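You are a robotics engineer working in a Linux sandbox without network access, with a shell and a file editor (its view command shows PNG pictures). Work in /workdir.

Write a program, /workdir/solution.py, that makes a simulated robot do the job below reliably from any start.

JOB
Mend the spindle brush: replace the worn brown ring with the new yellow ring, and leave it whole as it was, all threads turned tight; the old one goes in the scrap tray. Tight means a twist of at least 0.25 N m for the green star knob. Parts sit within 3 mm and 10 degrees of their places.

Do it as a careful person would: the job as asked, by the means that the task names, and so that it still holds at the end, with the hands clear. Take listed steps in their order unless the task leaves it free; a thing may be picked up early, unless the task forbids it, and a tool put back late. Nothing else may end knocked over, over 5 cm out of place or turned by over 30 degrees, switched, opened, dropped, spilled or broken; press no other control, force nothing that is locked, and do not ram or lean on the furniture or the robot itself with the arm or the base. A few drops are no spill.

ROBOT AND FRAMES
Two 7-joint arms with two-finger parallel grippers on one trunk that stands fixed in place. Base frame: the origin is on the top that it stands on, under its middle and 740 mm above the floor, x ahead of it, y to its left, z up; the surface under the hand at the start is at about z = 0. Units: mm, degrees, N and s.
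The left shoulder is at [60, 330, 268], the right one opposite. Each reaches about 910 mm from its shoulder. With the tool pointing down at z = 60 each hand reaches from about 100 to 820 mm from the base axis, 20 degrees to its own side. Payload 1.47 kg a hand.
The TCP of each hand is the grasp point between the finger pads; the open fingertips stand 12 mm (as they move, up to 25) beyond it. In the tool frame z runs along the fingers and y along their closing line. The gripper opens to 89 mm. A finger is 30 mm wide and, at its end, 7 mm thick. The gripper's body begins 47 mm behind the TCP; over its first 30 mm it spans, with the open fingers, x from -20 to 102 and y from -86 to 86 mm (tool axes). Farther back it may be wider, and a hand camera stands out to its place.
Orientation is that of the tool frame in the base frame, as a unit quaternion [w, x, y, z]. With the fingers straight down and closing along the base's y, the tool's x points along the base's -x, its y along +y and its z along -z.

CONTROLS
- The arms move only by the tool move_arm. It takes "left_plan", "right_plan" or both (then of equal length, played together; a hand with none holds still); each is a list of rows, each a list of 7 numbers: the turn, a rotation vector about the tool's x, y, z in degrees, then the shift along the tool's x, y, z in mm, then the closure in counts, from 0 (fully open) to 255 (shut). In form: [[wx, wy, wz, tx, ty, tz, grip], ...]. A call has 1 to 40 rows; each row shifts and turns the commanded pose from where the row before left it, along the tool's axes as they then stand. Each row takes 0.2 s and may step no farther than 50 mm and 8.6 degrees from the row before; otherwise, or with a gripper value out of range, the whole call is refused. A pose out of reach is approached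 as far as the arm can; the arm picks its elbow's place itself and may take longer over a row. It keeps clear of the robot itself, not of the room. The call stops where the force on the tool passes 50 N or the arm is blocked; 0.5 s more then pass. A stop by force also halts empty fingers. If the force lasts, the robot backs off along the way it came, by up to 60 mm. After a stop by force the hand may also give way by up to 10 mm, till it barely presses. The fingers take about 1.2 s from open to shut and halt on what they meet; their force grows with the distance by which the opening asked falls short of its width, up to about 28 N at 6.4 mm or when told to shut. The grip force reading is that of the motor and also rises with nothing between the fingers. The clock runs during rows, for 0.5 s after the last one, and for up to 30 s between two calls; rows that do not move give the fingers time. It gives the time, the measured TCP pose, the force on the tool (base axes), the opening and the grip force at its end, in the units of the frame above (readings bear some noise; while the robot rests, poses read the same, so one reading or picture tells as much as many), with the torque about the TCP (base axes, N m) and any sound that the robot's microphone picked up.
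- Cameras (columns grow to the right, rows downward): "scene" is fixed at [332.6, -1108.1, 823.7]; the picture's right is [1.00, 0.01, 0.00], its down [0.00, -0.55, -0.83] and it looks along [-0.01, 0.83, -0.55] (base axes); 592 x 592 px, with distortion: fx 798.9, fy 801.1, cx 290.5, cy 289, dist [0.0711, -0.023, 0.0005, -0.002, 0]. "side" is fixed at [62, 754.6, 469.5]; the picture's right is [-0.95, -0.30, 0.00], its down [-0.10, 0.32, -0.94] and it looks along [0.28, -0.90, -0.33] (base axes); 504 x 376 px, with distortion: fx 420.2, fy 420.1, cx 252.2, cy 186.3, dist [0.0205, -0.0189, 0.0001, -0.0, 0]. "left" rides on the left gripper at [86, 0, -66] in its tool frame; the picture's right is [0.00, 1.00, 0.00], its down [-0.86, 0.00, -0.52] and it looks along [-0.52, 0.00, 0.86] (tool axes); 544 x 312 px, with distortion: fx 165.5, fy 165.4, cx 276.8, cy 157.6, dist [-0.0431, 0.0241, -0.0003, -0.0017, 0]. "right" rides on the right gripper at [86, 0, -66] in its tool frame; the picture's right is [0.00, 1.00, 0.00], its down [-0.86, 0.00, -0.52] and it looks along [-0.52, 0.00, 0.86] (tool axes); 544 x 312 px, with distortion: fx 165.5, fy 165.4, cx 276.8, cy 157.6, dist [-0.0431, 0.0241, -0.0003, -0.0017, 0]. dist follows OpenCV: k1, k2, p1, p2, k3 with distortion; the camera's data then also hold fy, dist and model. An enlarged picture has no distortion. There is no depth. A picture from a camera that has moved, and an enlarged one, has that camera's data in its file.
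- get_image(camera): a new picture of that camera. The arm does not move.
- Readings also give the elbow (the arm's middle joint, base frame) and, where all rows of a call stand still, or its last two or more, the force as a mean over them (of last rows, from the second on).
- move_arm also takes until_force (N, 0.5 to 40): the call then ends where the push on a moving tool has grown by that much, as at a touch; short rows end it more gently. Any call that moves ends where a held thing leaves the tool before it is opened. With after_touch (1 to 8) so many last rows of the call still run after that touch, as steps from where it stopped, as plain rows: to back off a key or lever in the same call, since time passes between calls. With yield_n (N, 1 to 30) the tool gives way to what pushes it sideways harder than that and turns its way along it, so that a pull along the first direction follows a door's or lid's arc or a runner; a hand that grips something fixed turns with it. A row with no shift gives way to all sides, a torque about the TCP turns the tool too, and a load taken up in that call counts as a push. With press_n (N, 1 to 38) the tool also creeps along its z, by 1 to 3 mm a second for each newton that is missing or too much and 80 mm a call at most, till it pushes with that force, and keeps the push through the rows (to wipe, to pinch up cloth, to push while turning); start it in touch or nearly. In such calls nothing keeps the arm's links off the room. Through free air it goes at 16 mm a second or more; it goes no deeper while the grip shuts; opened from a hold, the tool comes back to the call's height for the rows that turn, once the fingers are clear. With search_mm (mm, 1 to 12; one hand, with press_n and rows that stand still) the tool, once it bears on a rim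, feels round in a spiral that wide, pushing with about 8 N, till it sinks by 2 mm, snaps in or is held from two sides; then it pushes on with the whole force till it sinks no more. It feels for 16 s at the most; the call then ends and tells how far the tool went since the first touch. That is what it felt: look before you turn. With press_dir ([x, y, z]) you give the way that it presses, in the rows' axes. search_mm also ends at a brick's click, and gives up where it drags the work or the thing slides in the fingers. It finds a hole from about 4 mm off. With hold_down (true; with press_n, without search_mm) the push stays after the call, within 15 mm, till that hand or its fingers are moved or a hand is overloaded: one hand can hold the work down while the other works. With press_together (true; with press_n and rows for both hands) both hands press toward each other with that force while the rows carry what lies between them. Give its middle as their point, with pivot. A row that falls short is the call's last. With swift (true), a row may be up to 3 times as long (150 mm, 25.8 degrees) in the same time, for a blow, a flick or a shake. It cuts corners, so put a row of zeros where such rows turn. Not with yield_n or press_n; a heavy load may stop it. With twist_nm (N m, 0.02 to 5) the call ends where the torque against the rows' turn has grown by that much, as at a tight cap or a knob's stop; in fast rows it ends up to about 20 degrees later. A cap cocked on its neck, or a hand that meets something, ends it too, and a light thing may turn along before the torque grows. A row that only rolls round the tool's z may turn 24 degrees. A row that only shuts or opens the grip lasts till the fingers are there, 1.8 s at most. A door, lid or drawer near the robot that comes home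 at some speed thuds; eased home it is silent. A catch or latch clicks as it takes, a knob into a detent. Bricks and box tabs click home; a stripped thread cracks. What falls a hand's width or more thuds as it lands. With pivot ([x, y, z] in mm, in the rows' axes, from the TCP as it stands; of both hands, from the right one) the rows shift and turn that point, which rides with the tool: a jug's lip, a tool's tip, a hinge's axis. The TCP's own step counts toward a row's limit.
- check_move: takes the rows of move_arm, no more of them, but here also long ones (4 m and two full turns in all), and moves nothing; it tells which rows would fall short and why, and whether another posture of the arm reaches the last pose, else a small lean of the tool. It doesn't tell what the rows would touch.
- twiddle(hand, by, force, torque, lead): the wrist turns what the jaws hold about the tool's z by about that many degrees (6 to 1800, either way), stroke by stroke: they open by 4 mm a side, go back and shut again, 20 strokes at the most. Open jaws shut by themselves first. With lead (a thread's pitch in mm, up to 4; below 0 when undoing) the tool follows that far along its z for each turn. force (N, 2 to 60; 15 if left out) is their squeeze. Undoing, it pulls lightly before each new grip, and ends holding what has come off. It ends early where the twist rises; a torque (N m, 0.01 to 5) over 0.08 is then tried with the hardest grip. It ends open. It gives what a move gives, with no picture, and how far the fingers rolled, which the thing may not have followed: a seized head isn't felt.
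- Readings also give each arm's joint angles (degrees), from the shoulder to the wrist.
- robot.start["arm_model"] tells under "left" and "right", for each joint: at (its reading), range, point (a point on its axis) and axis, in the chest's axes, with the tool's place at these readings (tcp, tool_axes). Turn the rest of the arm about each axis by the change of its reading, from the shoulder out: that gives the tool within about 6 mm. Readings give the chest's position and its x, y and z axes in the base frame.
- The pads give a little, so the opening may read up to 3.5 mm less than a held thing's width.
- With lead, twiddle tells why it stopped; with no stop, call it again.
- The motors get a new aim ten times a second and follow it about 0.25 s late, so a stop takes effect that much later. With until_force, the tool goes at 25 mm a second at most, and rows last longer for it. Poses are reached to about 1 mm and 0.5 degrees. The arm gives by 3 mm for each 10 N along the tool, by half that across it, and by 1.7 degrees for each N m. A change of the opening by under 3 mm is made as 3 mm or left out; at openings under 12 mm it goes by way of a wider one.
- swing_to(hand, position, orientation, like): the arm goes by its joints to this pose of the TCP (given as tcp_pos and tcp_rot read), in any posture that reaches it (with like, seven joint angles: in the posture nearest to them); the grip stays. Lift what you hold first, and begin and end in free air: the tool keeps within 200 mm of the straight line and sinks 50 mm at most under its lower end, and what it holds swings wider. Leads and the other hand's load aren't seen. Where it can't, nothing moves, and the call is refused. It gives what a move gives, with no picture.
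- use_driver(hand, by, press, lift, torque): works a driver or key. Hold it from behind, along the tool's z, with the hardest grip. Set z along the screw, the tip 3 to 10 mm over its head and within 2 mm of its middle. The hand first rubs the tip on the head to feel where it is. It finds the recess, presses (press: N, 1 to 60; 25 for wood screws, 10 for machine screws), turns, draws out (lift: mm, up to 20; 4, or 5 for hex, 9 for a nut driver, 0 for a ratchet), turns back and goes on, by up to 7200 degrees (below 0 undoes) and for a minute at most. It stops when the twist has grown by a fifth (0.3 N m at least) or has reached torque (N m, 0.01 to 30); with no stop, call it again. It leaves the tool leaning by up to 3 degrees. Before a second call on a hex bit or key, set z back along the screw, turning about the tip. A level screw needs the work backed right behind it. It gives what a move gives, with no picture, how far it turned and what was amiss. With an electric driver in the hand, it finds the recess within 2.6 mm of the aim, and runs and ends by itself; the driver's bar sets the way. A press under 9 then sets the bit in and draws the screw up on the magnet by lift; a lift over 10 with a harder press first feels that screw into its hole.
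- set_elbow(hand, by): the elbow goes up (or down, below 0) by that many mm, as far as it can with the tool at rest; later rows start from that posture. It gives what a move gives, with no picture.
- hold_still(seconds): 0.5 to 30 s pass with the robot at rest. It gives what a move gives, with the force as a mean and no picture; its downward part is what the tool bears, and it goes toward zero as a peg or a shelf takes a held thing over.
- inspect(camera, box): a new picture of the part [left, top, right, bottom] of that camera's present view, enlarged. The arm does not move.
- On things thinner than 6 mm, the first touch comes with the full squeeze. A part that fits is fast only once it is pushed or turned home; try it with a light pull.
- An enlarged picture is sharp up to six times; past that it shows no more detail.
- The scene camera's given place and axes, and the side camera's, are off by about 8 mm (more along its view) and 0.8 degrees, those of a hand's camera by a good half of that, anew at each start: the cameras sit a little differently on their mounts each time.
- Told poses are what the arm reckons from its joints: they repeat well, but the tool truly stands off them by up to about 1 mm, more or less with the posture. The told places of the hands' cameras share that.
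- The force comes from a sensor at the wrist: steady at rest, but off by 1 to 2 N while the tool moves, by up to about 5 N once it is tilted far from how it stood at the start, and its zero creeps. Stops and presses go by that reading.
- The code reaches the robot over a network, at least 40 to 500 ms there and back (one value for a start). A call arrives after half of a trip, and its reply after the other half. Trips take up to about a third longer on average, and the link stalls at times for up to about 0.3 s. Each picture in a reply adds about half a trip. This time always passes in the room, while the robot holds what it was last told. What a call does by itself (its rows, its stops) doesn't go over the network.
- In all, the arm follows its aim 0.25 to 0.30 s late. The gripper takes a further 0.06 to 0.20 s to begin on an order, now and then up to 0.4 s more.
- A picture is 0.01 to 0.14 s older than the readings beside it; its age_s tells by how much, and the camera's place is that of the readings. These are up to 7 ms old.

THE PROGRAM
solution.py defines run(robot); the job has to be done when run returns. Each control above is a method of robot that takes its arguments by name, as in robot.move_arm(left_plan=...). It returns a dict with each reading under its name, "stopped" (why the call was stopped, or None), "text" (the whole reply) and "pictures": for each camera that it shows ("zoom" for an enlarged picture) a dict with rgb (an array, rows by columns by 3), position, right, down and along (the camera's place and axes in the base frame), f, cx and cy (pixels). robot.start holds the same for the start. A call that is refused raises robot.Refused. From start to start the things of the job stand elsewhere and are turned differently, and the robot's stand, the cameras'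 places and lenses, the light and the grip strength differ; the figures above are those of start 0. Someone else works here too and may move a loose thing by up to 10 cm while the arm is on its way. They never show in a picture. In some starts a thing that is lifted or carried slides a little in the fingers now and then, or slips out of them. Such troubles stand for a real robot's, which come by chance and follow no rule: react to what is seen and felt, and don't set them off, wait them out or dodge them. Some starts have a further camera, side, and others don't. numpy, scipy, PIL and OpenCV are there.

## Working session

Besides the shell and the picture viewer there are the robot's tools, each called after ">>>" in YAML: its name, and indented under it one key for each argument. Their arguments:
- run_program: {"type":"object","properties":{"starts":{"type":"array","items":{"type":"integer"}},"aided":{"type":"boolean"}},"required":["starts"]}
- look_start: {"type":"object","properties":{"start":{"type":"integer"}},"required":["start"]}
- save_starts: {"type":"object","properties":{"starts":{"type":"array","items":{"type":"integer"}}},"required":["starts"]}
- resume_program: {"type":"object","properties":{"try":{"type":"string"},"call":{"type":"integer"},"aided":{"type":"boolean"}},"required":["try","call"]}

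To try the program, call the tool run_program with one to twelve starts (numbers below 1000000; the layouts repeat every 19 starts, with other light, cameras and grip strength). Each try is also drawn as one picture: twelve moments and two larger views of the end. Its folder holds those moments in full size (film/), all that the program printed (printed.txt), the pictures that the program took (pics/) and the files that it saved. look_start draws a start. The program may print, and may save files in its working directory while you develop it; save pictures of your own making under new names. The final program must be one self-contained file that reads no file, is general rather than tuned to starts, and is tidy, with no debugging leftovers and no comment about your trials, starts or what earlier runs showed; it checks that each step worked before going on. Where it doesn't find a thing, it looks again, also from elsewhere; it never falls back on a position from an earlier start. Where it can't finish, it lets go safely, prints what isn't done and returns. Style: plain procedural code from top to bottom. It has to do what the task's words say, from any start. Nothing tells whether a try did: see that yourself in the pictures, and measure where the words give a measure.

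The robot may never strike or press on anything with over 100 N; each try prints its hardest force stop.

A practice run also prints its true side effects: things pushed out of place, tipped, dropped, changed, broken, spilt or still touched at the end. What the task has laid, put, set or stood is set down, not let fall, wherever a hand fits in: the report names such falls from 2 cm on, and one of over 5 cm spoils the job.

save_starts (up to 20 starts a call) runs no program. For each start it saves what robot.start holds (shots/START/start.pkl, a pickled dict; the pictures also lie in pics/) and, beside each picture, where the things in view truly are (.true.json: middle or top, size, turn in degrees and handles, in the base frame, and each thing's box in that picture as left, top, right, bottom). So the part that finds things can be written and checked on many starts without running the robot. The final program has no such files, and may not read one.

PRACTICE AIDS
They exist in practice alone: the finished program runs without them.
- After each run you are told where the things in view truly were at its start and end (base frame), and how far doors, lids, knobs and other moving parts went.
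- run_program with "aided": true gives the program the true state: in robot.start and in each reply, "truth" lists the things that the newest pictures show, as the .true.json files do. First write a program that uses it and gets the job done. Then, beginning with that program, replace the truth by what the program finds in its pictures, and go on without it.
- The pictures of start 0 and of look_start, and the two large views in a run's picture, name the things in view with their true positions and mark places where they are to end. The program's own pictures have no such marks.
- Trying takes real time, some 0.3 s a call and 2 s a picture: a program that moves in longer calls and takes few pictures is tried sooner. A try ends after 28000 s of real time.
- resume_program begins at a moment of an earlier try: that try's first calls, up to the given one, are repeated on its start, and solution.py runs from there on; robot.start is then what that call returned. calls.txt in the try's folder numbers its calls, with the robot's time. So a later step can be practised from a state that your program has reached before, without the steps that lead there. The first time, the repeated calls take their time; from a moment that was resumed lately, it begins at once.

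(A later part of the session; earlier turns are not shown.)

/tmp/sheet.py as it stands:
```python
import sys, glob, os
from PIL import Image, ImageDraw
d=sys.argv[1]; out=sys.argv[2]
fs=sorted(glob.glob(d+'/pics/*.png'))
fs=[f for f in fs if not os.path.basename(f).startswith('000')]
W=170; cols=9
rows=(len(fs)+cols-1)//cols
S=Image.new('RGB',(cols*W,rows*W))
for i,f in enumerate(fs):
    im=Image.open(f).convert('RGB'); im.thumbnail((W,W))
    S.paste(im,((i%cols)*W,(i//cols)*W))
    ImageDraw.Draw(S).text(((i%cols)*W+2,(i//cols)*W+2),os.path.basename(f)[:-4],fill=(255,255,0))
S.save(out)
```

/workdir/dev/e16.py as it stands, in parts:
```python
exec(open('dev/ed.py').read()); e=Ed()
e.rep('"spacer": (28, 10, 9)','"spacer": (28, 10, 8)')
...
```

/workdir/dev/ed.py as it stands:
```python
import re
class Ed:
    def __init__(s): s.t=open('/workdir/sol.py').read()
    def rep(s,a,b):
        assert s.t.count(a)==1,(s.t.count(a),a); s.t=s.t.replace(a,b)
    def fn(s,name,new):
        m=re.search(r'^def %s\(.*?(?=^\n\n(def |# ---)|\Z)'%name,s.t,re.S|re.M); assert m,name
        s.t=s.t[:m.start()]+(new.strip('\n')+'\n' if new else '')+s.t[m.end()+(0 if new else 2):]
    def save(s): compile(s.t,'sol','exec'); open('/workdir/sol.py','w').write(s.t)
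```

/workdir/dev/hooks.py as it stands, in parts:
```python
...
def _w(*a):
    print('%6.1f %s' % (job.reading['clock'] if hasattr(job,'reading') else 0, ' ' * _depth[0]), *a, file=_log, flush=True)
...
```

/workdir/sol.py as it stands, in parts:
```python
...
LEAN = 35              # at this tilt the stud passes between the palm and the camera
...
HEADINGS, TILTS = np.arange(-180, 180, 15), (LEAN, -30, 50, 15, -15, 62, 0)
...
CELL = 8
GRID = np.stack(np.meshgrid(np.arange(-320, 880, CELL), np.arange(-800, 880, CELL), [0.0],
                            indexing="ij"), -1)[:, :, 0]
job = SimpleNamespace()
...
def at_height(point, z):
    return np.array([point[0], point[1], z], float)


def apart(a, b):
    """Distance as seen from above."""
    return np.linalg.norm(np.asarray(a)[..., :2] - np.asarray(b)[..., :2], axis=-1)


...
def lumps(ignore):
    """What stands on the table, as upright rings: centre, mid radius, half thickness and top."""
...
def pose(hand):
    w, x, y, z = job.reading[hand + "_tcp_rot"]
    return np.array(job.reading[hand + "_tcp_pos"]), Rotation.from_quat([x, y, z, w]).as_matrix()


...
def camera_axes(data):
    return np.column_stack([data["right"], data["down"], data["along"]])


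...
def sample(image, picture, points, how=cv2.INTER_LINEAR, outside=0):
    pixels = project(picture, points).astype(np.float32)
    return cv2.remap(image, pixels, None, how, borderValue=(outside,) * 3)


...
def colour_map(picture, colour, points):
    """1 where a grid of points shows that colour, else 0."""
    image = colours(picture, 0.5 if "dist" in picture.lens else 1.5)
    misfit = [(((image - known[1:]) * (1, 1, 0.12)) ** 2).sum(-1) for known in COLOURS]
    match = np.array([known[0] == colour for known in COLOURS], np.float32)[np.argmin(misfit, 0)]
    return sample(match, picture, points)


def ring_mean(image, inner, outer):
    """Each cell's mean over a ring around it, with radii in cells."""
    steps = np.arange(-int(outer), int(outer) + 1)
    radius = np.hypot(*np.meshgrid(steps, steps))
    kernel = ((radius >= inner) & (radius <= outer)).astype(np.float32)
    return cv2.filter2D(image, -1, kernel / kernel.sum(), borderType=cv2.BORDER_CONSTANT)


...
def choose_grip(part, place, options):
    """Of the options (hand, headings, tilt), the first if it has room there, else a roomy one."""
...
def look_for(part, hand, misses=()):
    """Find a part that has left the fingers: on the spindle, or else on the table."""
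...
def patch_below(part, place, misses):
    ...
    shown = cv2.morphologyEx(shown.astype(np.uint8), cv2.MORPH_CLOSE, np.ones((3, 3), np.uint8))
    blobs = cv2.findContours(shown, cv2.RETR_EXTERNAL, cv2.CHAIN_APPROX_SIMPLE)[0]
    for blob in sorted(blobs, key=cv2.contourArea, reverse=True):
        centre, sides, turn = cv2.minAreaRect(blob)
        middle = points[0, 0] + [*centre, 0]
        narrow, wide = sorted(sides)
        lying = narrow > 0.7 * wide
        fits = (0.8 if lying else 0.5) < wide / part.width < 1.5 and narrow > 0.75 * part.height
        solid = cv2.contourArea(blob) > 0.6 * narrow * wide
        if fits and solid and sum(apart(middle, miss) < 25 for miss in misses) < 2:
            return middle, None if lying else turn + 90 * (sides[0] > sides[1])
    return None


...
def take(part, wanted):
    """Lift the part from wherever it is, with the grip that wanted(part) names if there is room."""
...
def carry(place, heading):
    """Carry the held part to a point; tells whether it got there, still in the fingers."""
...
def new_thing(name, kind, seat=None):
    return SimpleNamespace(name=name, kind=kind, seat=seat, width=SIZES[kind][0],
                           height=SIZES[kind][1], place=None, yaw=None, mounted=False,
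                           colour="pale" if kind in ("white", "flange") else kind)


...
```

View /tmp/s129.png

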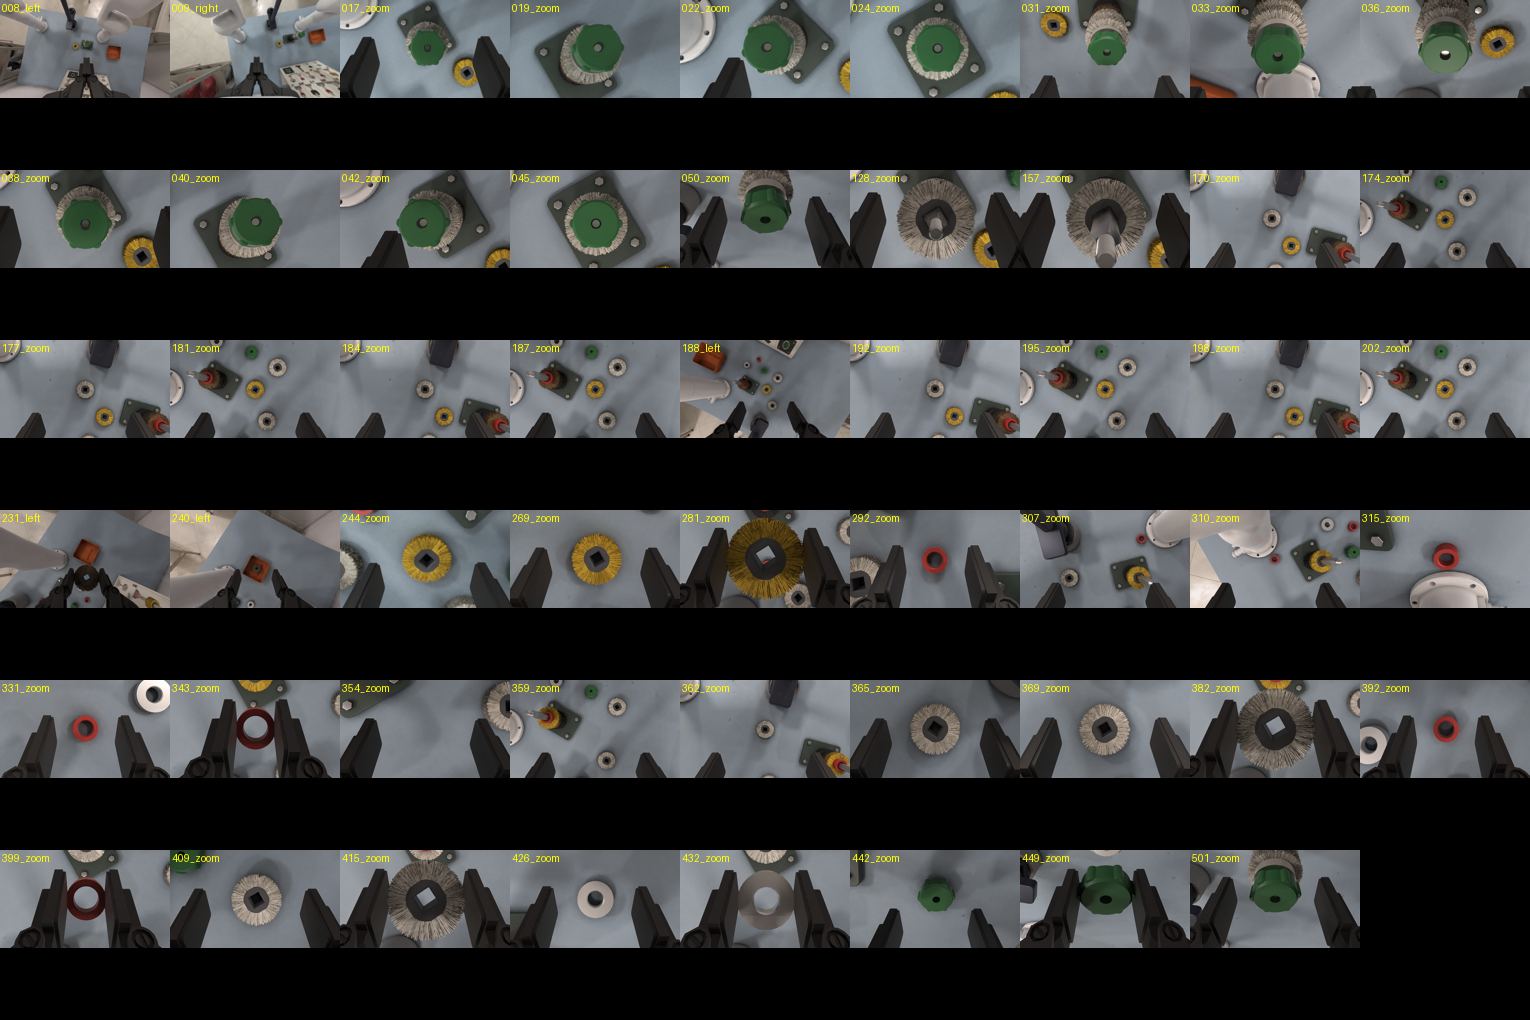

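```bash
cd /workdir && for d in runs/050_start*; do echo "$d: $(ls $d/pics | grep -c png) pics; wide: $(ls $d/pics | grep png | grep -vc zoom)"; done; cat runs/049_start129/pics/170_zoom.json; echo; cat runs/049_start129/pics/008_left.json; echo; ls dev
```

```text
runs/050_start140: 41 pics; wide: 8
runs/050_start141: 46 pics; wide: 8
runs/050_start142: 44 pics; wide: 8
runs/050_start143: 40 pics; wide: 8
runs/050_start144: 42 pics; wide: 8
runs/050_start145: 52 pics; wide: 8
runs/050_start146: 44 pics; wide: 8
runs/050_start147: 44 pics; wide: 8
runs/050_start148: 41 pics; wide: 8
runs/050_start149: 41 pics; wide: 8
runs/050_start150: 41 pics; wide: 8
runs/050_start151: 46 pics; wide: 8
{"position": [138.2, -4.7, 346.7], "right": [-0.2583, 0.9661, -0.002], "down": [0.9661, 0.2583, 0.0038], "along": [0.0043, -0.001, -1.0], "f": 322.9, "cx": 273.0, "cy": 157.8, "age_s": 0.032}
{"position": [220.2, 183.5, 550.8], "right": [-0.172, 0.9851, 0.0005], "down": [0.9851, 0.172, 0.0064], "along": [0.0062, 0.0016, -1.0], "f": 165.5, "cx": 276.8, "cy": 157.6, "fy": 165.4, "dist": [-0.0431, 0.0241, -0.0003, -0.0017, 0], "model": "radial", "age_s": 0.015}
build.sh
cover.py
e1.py
e10.py
e11.py
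e12.py
e13.py
e14.py
e15.py
e16.py
e2.py
e3.py
e4.py
e5.py
e6.py
e7.py
e8.py
e9.py
ed.py
hooks.py
kin.py
last.sh
ld.py
lib0.py
mont.py
off1.py
onsp.py
probe.py
resume.py
sol_final1.py
sol_run034.py
sol_run040.py
sol_run042.py
sol_run047.py
sol_v1.py
sum.sh
t1.py
t10.py
t11.py
t12.py
t13.py
t14.py
t15.py
t16.py
t17.py
t18.py
t2.py
t3.py
t4.py
t5.py
t6.py
t7.py
t8.py
t9.py
t_slip.py
t_slip2.py
truth.py
v0.py
```

```bash
cd /workdir && sed -i 's/^W=170; cols=9/W=170; H=100; cols=9/; s/rows\*W))/rows*H))/; s/(i\/\/cols)\*W/(i\/\/cols)*H/g' /tmp/sheet.py && for s in 049_start135 049_start136 050_start142 050_start145 050_start146; do python /tmp/sheet.py runs/$s /tmp/s_$s.png; done; python - <<'EOF'
from PIL import Image
for out,names in (('/tmp/sA.png',['049_start135','049_start136']),('/tmp/sB.png',['050_start142','050_start145']),):
    ims=[Image.open(f'/tmp/s_{n}.png') for n in names]
    S=Image.new('RGB',(ims[0].width,sum(i.height+20 for i in ims)))
    y=0
    for i in ims: S.paste(i,(0,y)); y+=i.height+20
    S.save(out)
EOF
```

```text
(no output)
```

View /tmp/sA.png

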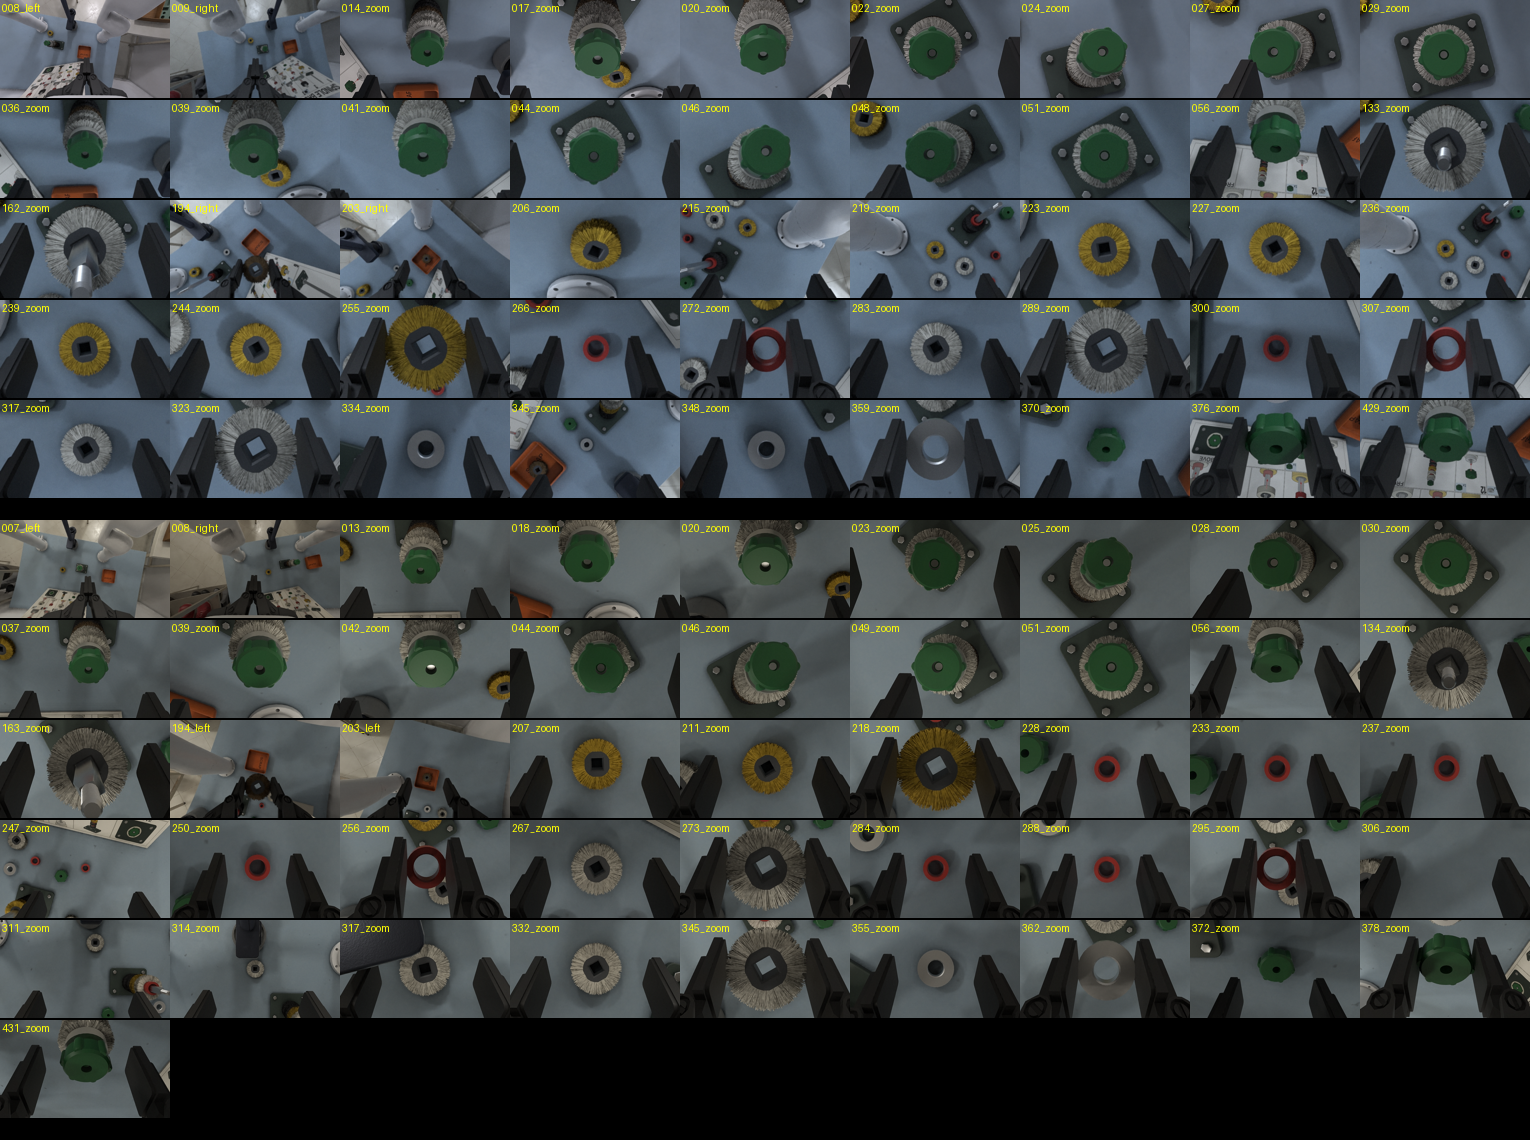

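View /tmp/sB.png

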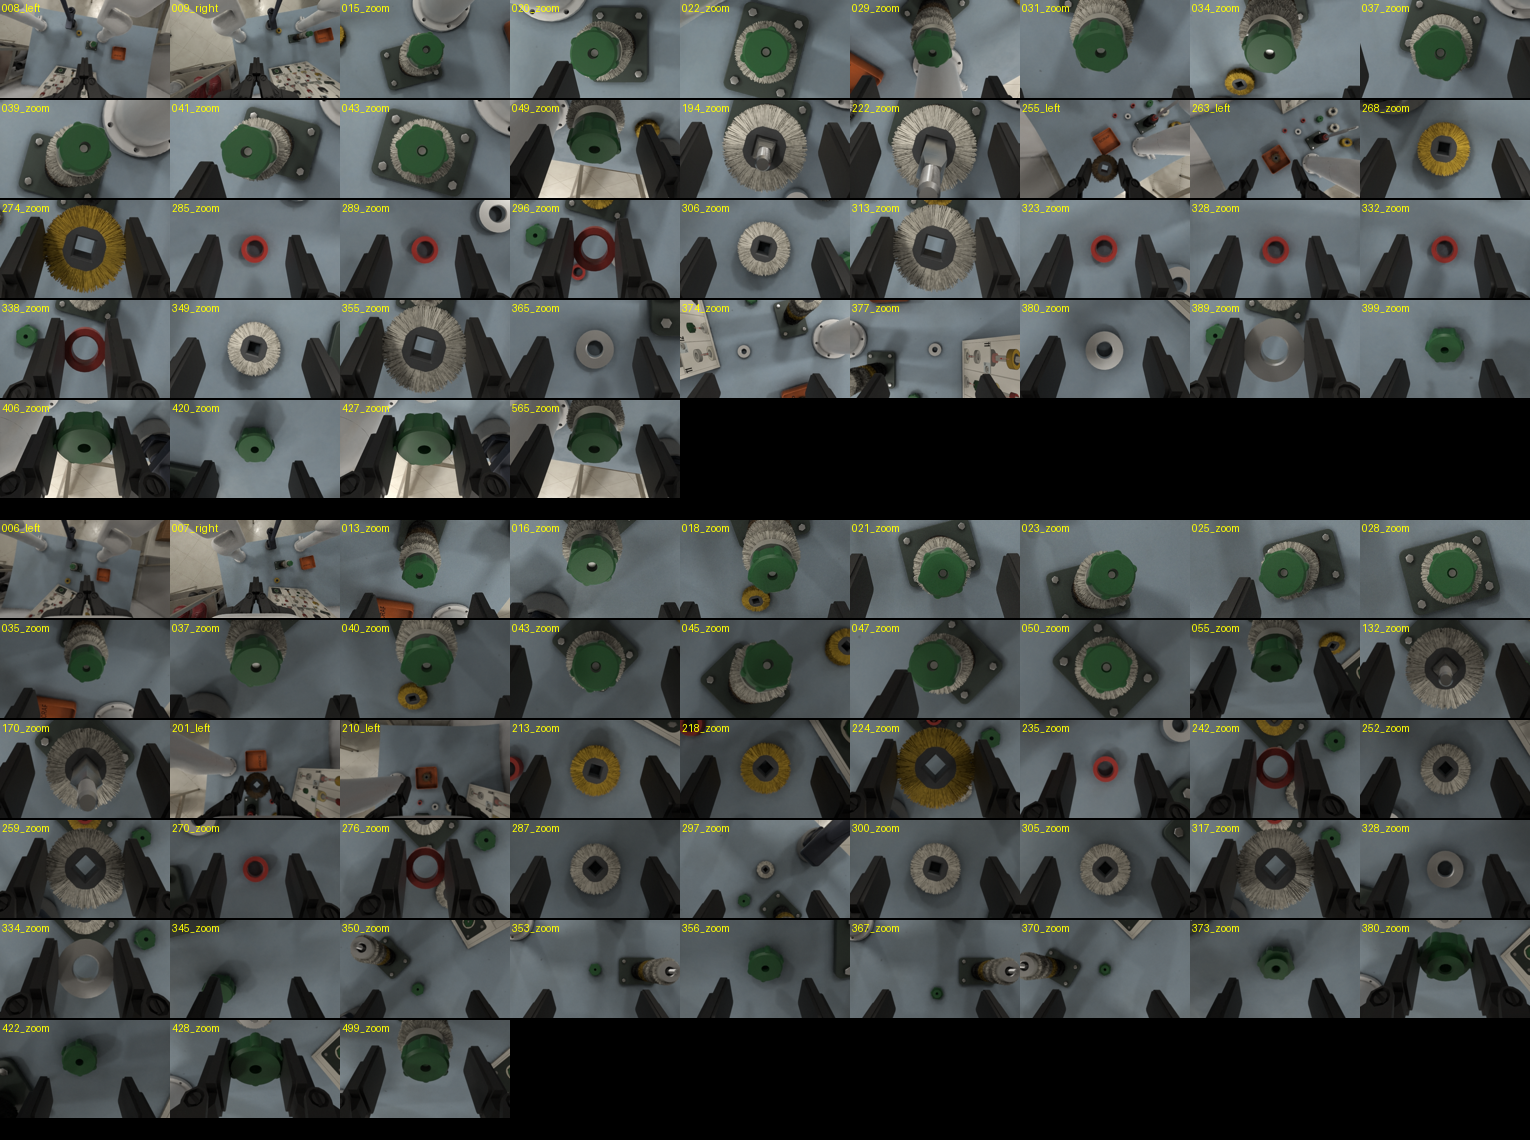

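```bash
cd /workdir && cat > /tmp/halo.py <<'EOF'
import sys, json, glob, os, numpy as np, cv2
from types import SimpleNamespace as NS
sys.path.insert(0,'/workdir')
import sol
from PIL import Image
def load(f,hand):
    j=json.load(open(f[:-4]+'.json')); j['rgb']=np.array(Image.open(f).convert('RGB'))
    return NS(hand=hand,rgb=j['rgb'],position=np.array(j['position']),axes=sol.camera_axes(j),lens=j,reading=None)
def setup(d):
    sol.job.mount_error={h:np.zeros(6) for h in sol.SIDE}; sol.job.table_colour={}
    for h in sol.SIDE:
        f=[f for f in sorted(glob.glob(f'{d}/pics/*_{h}.png')) if not os.path.basename(f).startswith('000')][0]
        p=load(f,h); sol.job.table_colour[h]=np.median(sol.sample(p.rgb,p,sol.GRID[45:85,70:130]),(0,1))
def blobs(p,part):
    place=p.position+p.axes[:,2]*p.position[2]/-p.axes[2,2]
    steps=np.arange(-150,150); pts=np.stack(np.meshgrid(steps,steps,[0.0]),-1)[:,:,0]+sol.at_height(place,part.height)
    raw=(sol.colour_map(p,part.colour,pts)>0.5).astype(np.uint8)
    shown=cv2.morphologyEx(raw,cv2.MORPH_CLOSE,np.ones((3,3),np.uint8))
    out=[]
    for b in sorted(cv2.findContours(shown,cv2.RETR_EXTERNAL,cv2.CHAIN_APPROX_SIMPLE)[0],key=cv2.contourArea,reverse=True):
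        c,sides,t=cv2.minAreaRect(b); n,w=sorted(sides); lying=n>0.7*w
        fits=(0.8 if lying else 0.5)<w/part.width<1.5 and n>0.75*part.height
        if fits and cv2.contourArea(b)>0.6*n*w:
            m=cv2.drawContours(np.zeros_like(shown),[b],0,1,-1)>0
            out.append(((pts[0,0]+[*c,0])[:2].round(),round(n),round(w),round(shown[m].mean(),2),round(raw[m].mean(),2),c))
    return out,shown,sol.sample(p.rgb,p,pts)
if __name__=='__main__':
    d='runs/049_start129'; setup(d)
    part=sol.new_thing('w','white'); tiles=[]
    for n in ('170','174','177','202'):
        p=load(f'{d}/pics/{n}_zoom.png','left'); o,sh,rgb=blobs(p,part); print(n,[x[:5] for x in o])
        tiles.append(np.vstack([rgb,np.dstack([sh*255]*3)]))
    Image.fromarray(np.hstack(tiles).astype(np.uint8)).save('/tmp/halo.png')
EOF
python /tmp/halo.py
```

```text
170 [(array([210.,  67.]), 62, 63, np.float64(0.2), np.float64(0.19)), (array([140., -17.]), 58, 58, np.float64(0.83), np.float64(0.82)), (array([282.,  38.]), 13, 45, np.float64(1.0), np.float64(0.99)), (array([ 11., -43.]), 14, 45, np.float64(1.0), np.float64(1.0))]
174 [(array([303.,  38.]), 57, 60, np.float64(0.83), np.float64(0.82)), (array([134., -20.]), 57, 59, np.float64(0.81), np.float64(0.8))]
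177 [(array([209.,  67.]), 62, 64, np.float64(0.16), np.float64(0.15)), (array([139., -17.]), 57, 57, np.float64(0.8), np.float64(0.8))]
202 [(array([304.,  38.]), 57, 60, np.float64(0.86), np.float64(0.85)), (array([135., -20.]), 59, 59, np.float64(0.84), np.float64(0.83))]
```

View /tmp/halo.png

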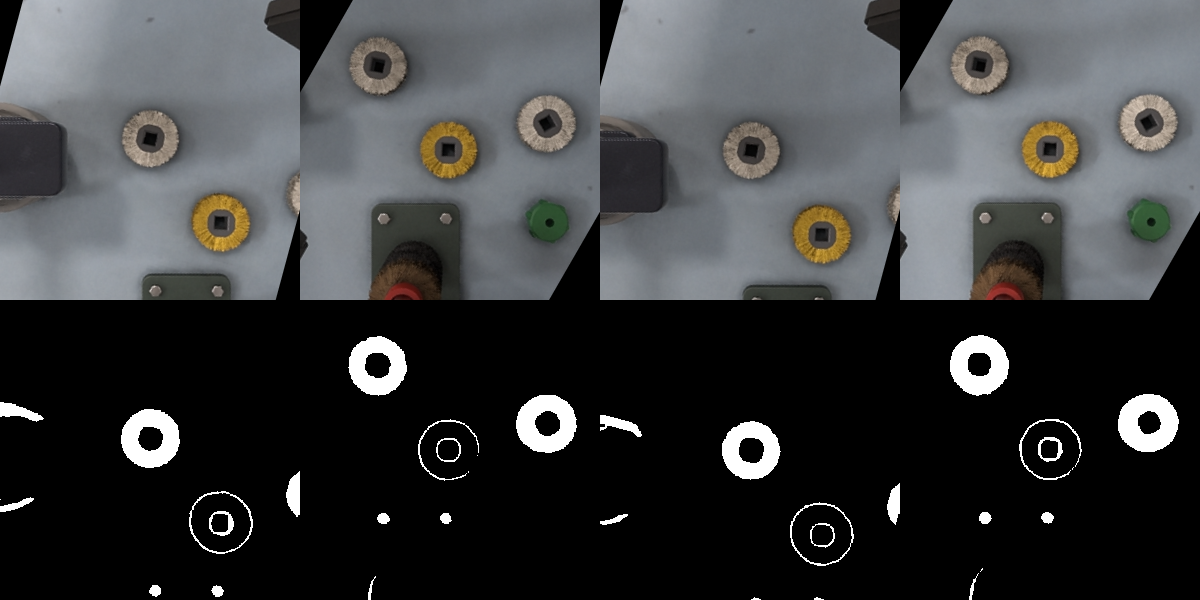

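```bash
cd /workdir && cat > /tmp/halo2.py <<'EOF'
import sys; sys.path.insert(0,'/tmp')
from halo import *
import pickle
res=[]
for d in sorted(glob.glob('runs/0[345]*_start*')):
    fs=[]
    for f in sorted(glob.glob(d+'/pics/*_zoom.png')):
        j=json.load(open(f[:-4]+'.json'))
        if j['along'][2]<-0.995 and j['f']<360 and 330<j['position'][2]<360: fs.append(f)
    if not fs: continue
    try: setup(d)
    except Exception as e: continue
    for f in fs:
        # the hand whose table colour fits best
        rgb=np.array(Image.open(f).convert('RGB')); med=np.median(rgb,(0,1))
        def err(h):
            r=np.log(med/sol.job.table_colour[h]); return np.abs(r-r.mean()).sum()
        h=min(sol.SIDE,key=err)
        p=load(f,h)
        for kind in ('white','flange','spacer','knob','yellow','brown'):
            part=sol.new_thing(kind,kind)
            o,sh,rgb=blobs(p,part)
            for x in o:
                c=np.int32(x[5]); pad=cv2.copyMakeBorder(rgb,45,45,45,45,cv2.BORDER_CONSTANT)
                res.append((kind,float(x[3]),x[1],x[2],f,pad[c[1]:c[1]+90,c[0]:c[0]+90]))
pickle.dump(res,open('/tmp/halo.pkl','wb'))
for kind in ('white','flange','spacer','knob','yellow','brown'):
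    v=np.sort([r[1] for r in res if r[0]==kind]); print(kind,len(v),np.histogram(v,np.linspace(0,1.0001,11))[0])
from PIL import ImageDraw
S=Image.new('RGB',(90*16,90*12))
for k,kind in enumerate(('white','flange','spacer','knob','yellow','brown')):
    rr=sorted([r for r in res if r[0]==kind],key=lambda r:r[1])
    lo=[r for r in rr if r[1]<0.72]
    pick=[lo[int(i)] for i in np.linspace(0,len(lo)-1,min(32,len(lo)))] if lo else []
    for i,r in enumerate(pick):
        xy=(90*(i%16),90*(2*k+i//16)); S.paste(Image.fromarray(r[5].astype(np.uint8)),xy); ImageDraw.Draw(S).text(xy,f'{kind} {r[1]:.2f}',fill=(255,255,0))
S.save('/tmp/halo2.png')
EOF
time python /tmp/halo2.py
```

```text
white 385 [  0   6   0   4   2   0   0  72 175 126]
flange 467 [  0   2   1  12   5   0   0  82 235 130]
spacer 265 [  0   0   0   0   0   0   0   0 146 119]
knob 242 [  0   0   0   0   0   0   0   0   0 242]
yellow 155 [  0   0   0   0   0   0   8 115   0  32]
brown 169 [  0 101   4   0   1   0   3  18   0  42]
real	5m32.158s
user	5m9.940s
sys	0m21.178s
```

View /tmp/halo2.png

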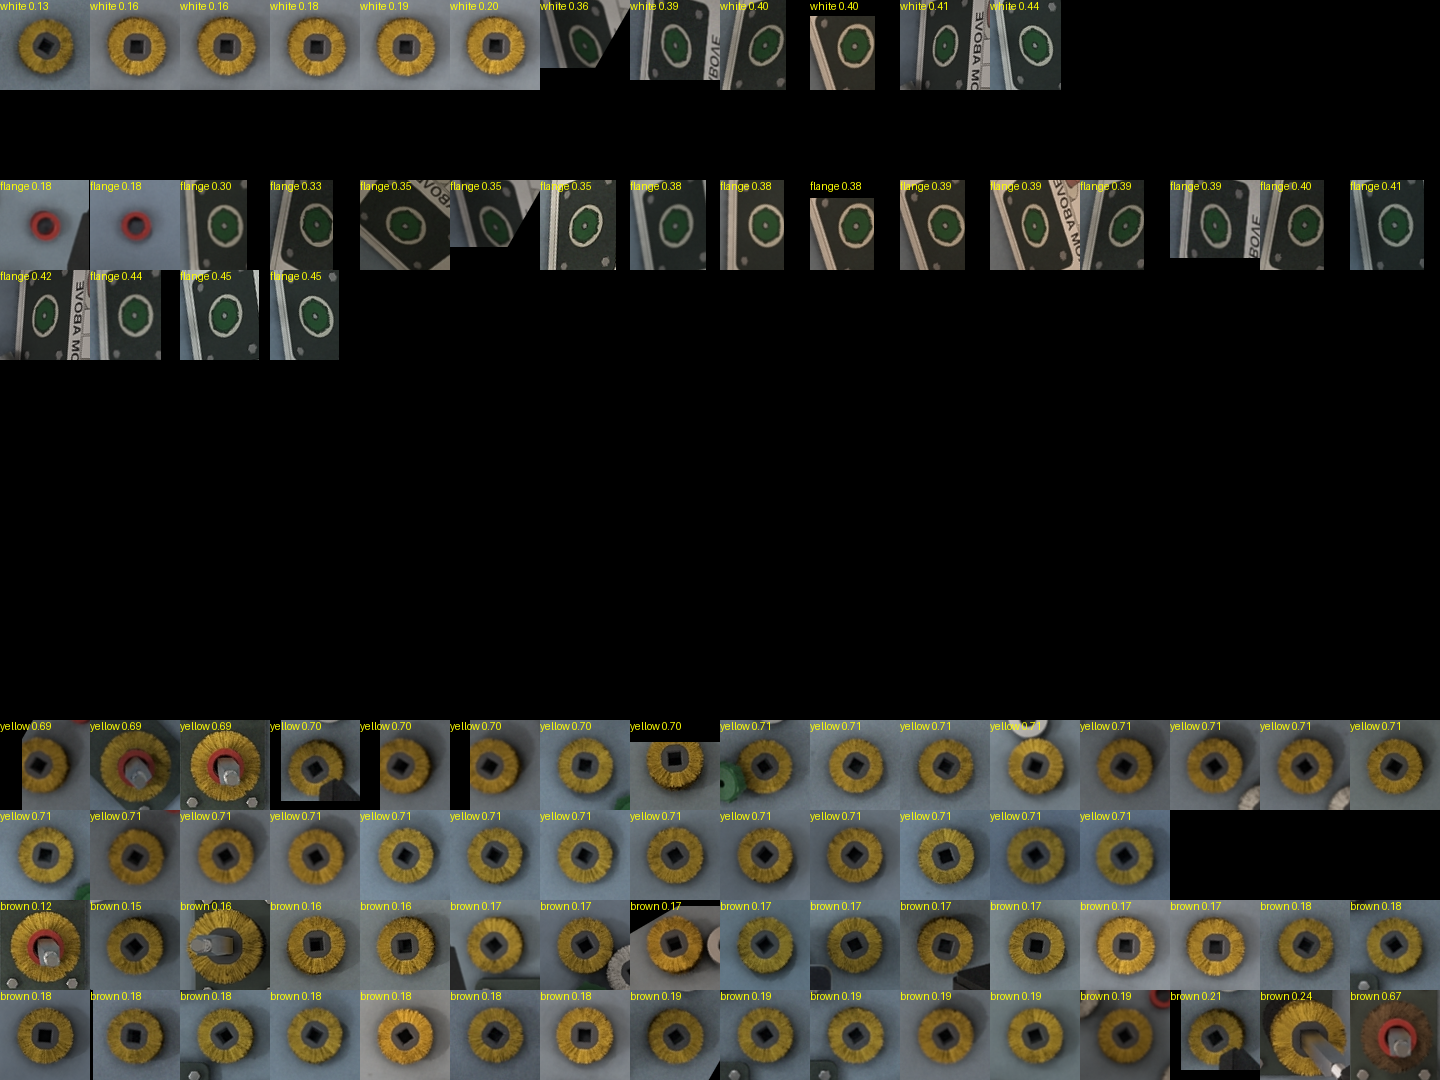

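```bash
cd /workdir && cp sol.py dev/sol_run050.py && python - <<'EOF'
exec(open('dev/ed.py').read()); e=Ed()
e.rep('''        solid = cv2.contourArea(blob) > 0.6 * narrow * wide
''','''        # The blurred rim of a part of another colour gives an outline with little inside it.
        inside = cv2.drawContours(np.zeros_like(shown), [blob], 0, 1, cv2.FILLED) > 0
        solid = cv2.contourArea(blob) > 0.6 * narrow * wide and shown[inside].mean() > 0.55
''')
e.save()
EOF
diff dev/sol_run050.py sol.py; awk 'length>100' sol.py | wc -l; cat dev/t_slip.py; echo ------; cat dev/t_slip2.py; echo ------; cat dev/build.sh; cat dev/sum.sh
```

```text
954c954,956
<         solid = cv2.contourArea(blob) > 0.6 * narrow * wide
---
>         # The blurred rim of a part of another colour gives an outline with little inside it.
>         inside = cv2.drawContours(np.zeros_like(shown), [blob], 0, 1, cv2.FILLED) > 0
>         solid = cv2.contourArea(blob) > 0.6 * narrow * wide and shown[inside].mean() > 0.55
0

# test aid: emulate slips at random moments of a hold
_rng = np.random.default_rng()
_command2 = command
_P = 0.09
def command(name, **k):
    held = getattr(job, 'held', None)
    if not held or job.closure[held.hand] != 255 or not holds(held.hand, held.part) or name not in ('move_arm', 'swing_to') or 'twist_nm' in k:
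        return _command2(name, **k)
    hand = held.hand; key = hand + '_plan'
    if (name == 'move_arm' and (key not in k or np.abs(np.array(k[key])[:, 3:6]).sum() < 3)) or (name == 'swing_to' and k['hand'] != hand) or _rng.random() > (0.01 if name == "swing_to" else 0.2 if apart(pose(hand)[0], job.axis) < 15 else 0.05):
        return _command2(name, **k)
    if name == 'move_arm':
        k[key] = k[key][:_rng.integers(1, len(k[key]) + 1)]
        r = _command2(name, **k)
    else:
        now = np.array(job.reading[hand + '_joint angles']); mid = now + _rng.uniform(0.1, 1) * (np.array(k['like']) - now)
        tcp, facing = forward(hand, mid[None])[:2]; x, y, z, w = Rotation.from_matrix(facing[0]).as_quat().tolist()
        r = _command2(name, hand=hand, position=tcp[0].tolist(), orientation=[w, x, y, z], like=mid.tolist())
    _w('#### SLIP', held.part.name, pose(hand)[0])
    _command2('move_arm', **{key: [[0] * 6 + [closure_for(held.part.width + 8)]] * 2})
    r = dict(_command2('move_arm', **{key: [[0] * 6 + [255]]}))
    r['stopped'] = 'emulated slip'
    return r
------

# test aid: emulate slips at random moments of a hold
_rng = np.random.default_rng()
_command2 = command
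_P = 0.09
def command(name, **k):
    held = getattr(job, 'held', None)
    if not held or job.closure[held.hand] != 255 or not holds(held.hand, held.part) or name not in ('move_arm', 'swing_to') or 'twist_nm' in k:
        return _command2(name, **k)
    hand = held.hand; key = hand + '_plan'
    if (name == 'move_arm' and (key not in k or np.abs(np.array(k[key])[:, 3:6]).sum() < 3)) or (name == 'swing_to' and k['hand'] != hand) or _rng.random() > (0.01 if name == "swing_to" else (0.35 if held.part.kind == "knob" else 0.06) if apart(pose(hand)[0], job.axis) < 15 else 0.25 if held.part.kind == "brown" and apart(pose(hand)[0], job.tray.place) < 40 else 0.02):
        return _command2(name, **k)
    if name == 'move_arm':
        k[key] = k[key][:_rng.integers(1, len(k[key]) + 1)]
        r = _command2(name, **k)
    else:
        now = np.array(job.reading[hand + '_joint angles']); mid = now + _rng.uniform(0.1, 1) * (np.array(k['like']) - now)
        tcp, facing = forward(hand, mid[None])[:2]; x, y, z, w = Rotation.from_matrix(facing[0]).as_quat().tolist()
        r = _command2(name, hand=hand, position=tcp[0].tolist(), orientation=[w, x, y, z], like=mid.tolist())
    _w('#### SLIP', held.part.name, pose(hand)[0])
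    _command2('move_arm', **{key: [[0] * 6 + [closure_for(held.part.width + 8)]] * 2})
    r = dict(_command2('move_arm', **{key: [[0] * 6 + [255]]}))
    r['stopped'] = 'emulated slip'
    return r
------
cd /workdir; cat sol.py dev/hooks.py "$@" > solution.py; python3 -c "import ast;ast.parse(open('solution.py').read())"
# summary of notable events in run folders
for d in "$@"; do echo "== $d $(cat $d/printed.txt | tr '\n' ' ')"; grep "False\|! \|> look_for\|> search\|on_spindle\|give_up\|Error\|N$\|sound\|heard\|force on the tool pass\|blocked\|slide_on = False\|> let_go" $d/log.txt | grep -v "knob_is_free\|give_up_grip knob" | cut -c1-150 | sed 's/  */ /g' | head -${N:-14}; done
```

```bash
cd /workdir && cat > /tmp/t_halo.py <<'EOF'

# test aid: drop parts near the yellow ring
def _drop(part):
    take(part, grips_for_mounting)
    axis = job.axis
    hand = job.held.hand
    free = (ring_mean(job.bare.astype(np.float32), 0, 40 / CELL) > 0.97) & (job.room > 75)
    for centre, middle, half, _ in lumps([part.name]):
        free &= apart(GRID, centre) > middle + half + 50
    places = GRID[free]
    places = places[np.argsort(apart(places, job.yellow.place))][::7][:40]
    for place in places:
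        grip = choose_grip(part, place, [(hand, HEADINGS, LEAN)])
        if grip and carry(at_height(place, 60), grip[1]):
            break
    _w('#### SLIP', part.name, pose(hand)[0], 'yellow at', job.yellow.place)
    look_for(part, hand)
    _w('#### FOUND', part.name, part.place)
_scrap = scrap
def scrap(ring):
    _drop(ring)
    _scrap(ring)
_take_off = take_off
def take_off(part):
    if part.name == 'lower white ring':
        _drop(part)
    _take_off(part)
EOF
sh dev/build.sh /tmp/t_halo.py
```

```text
(no output)
```

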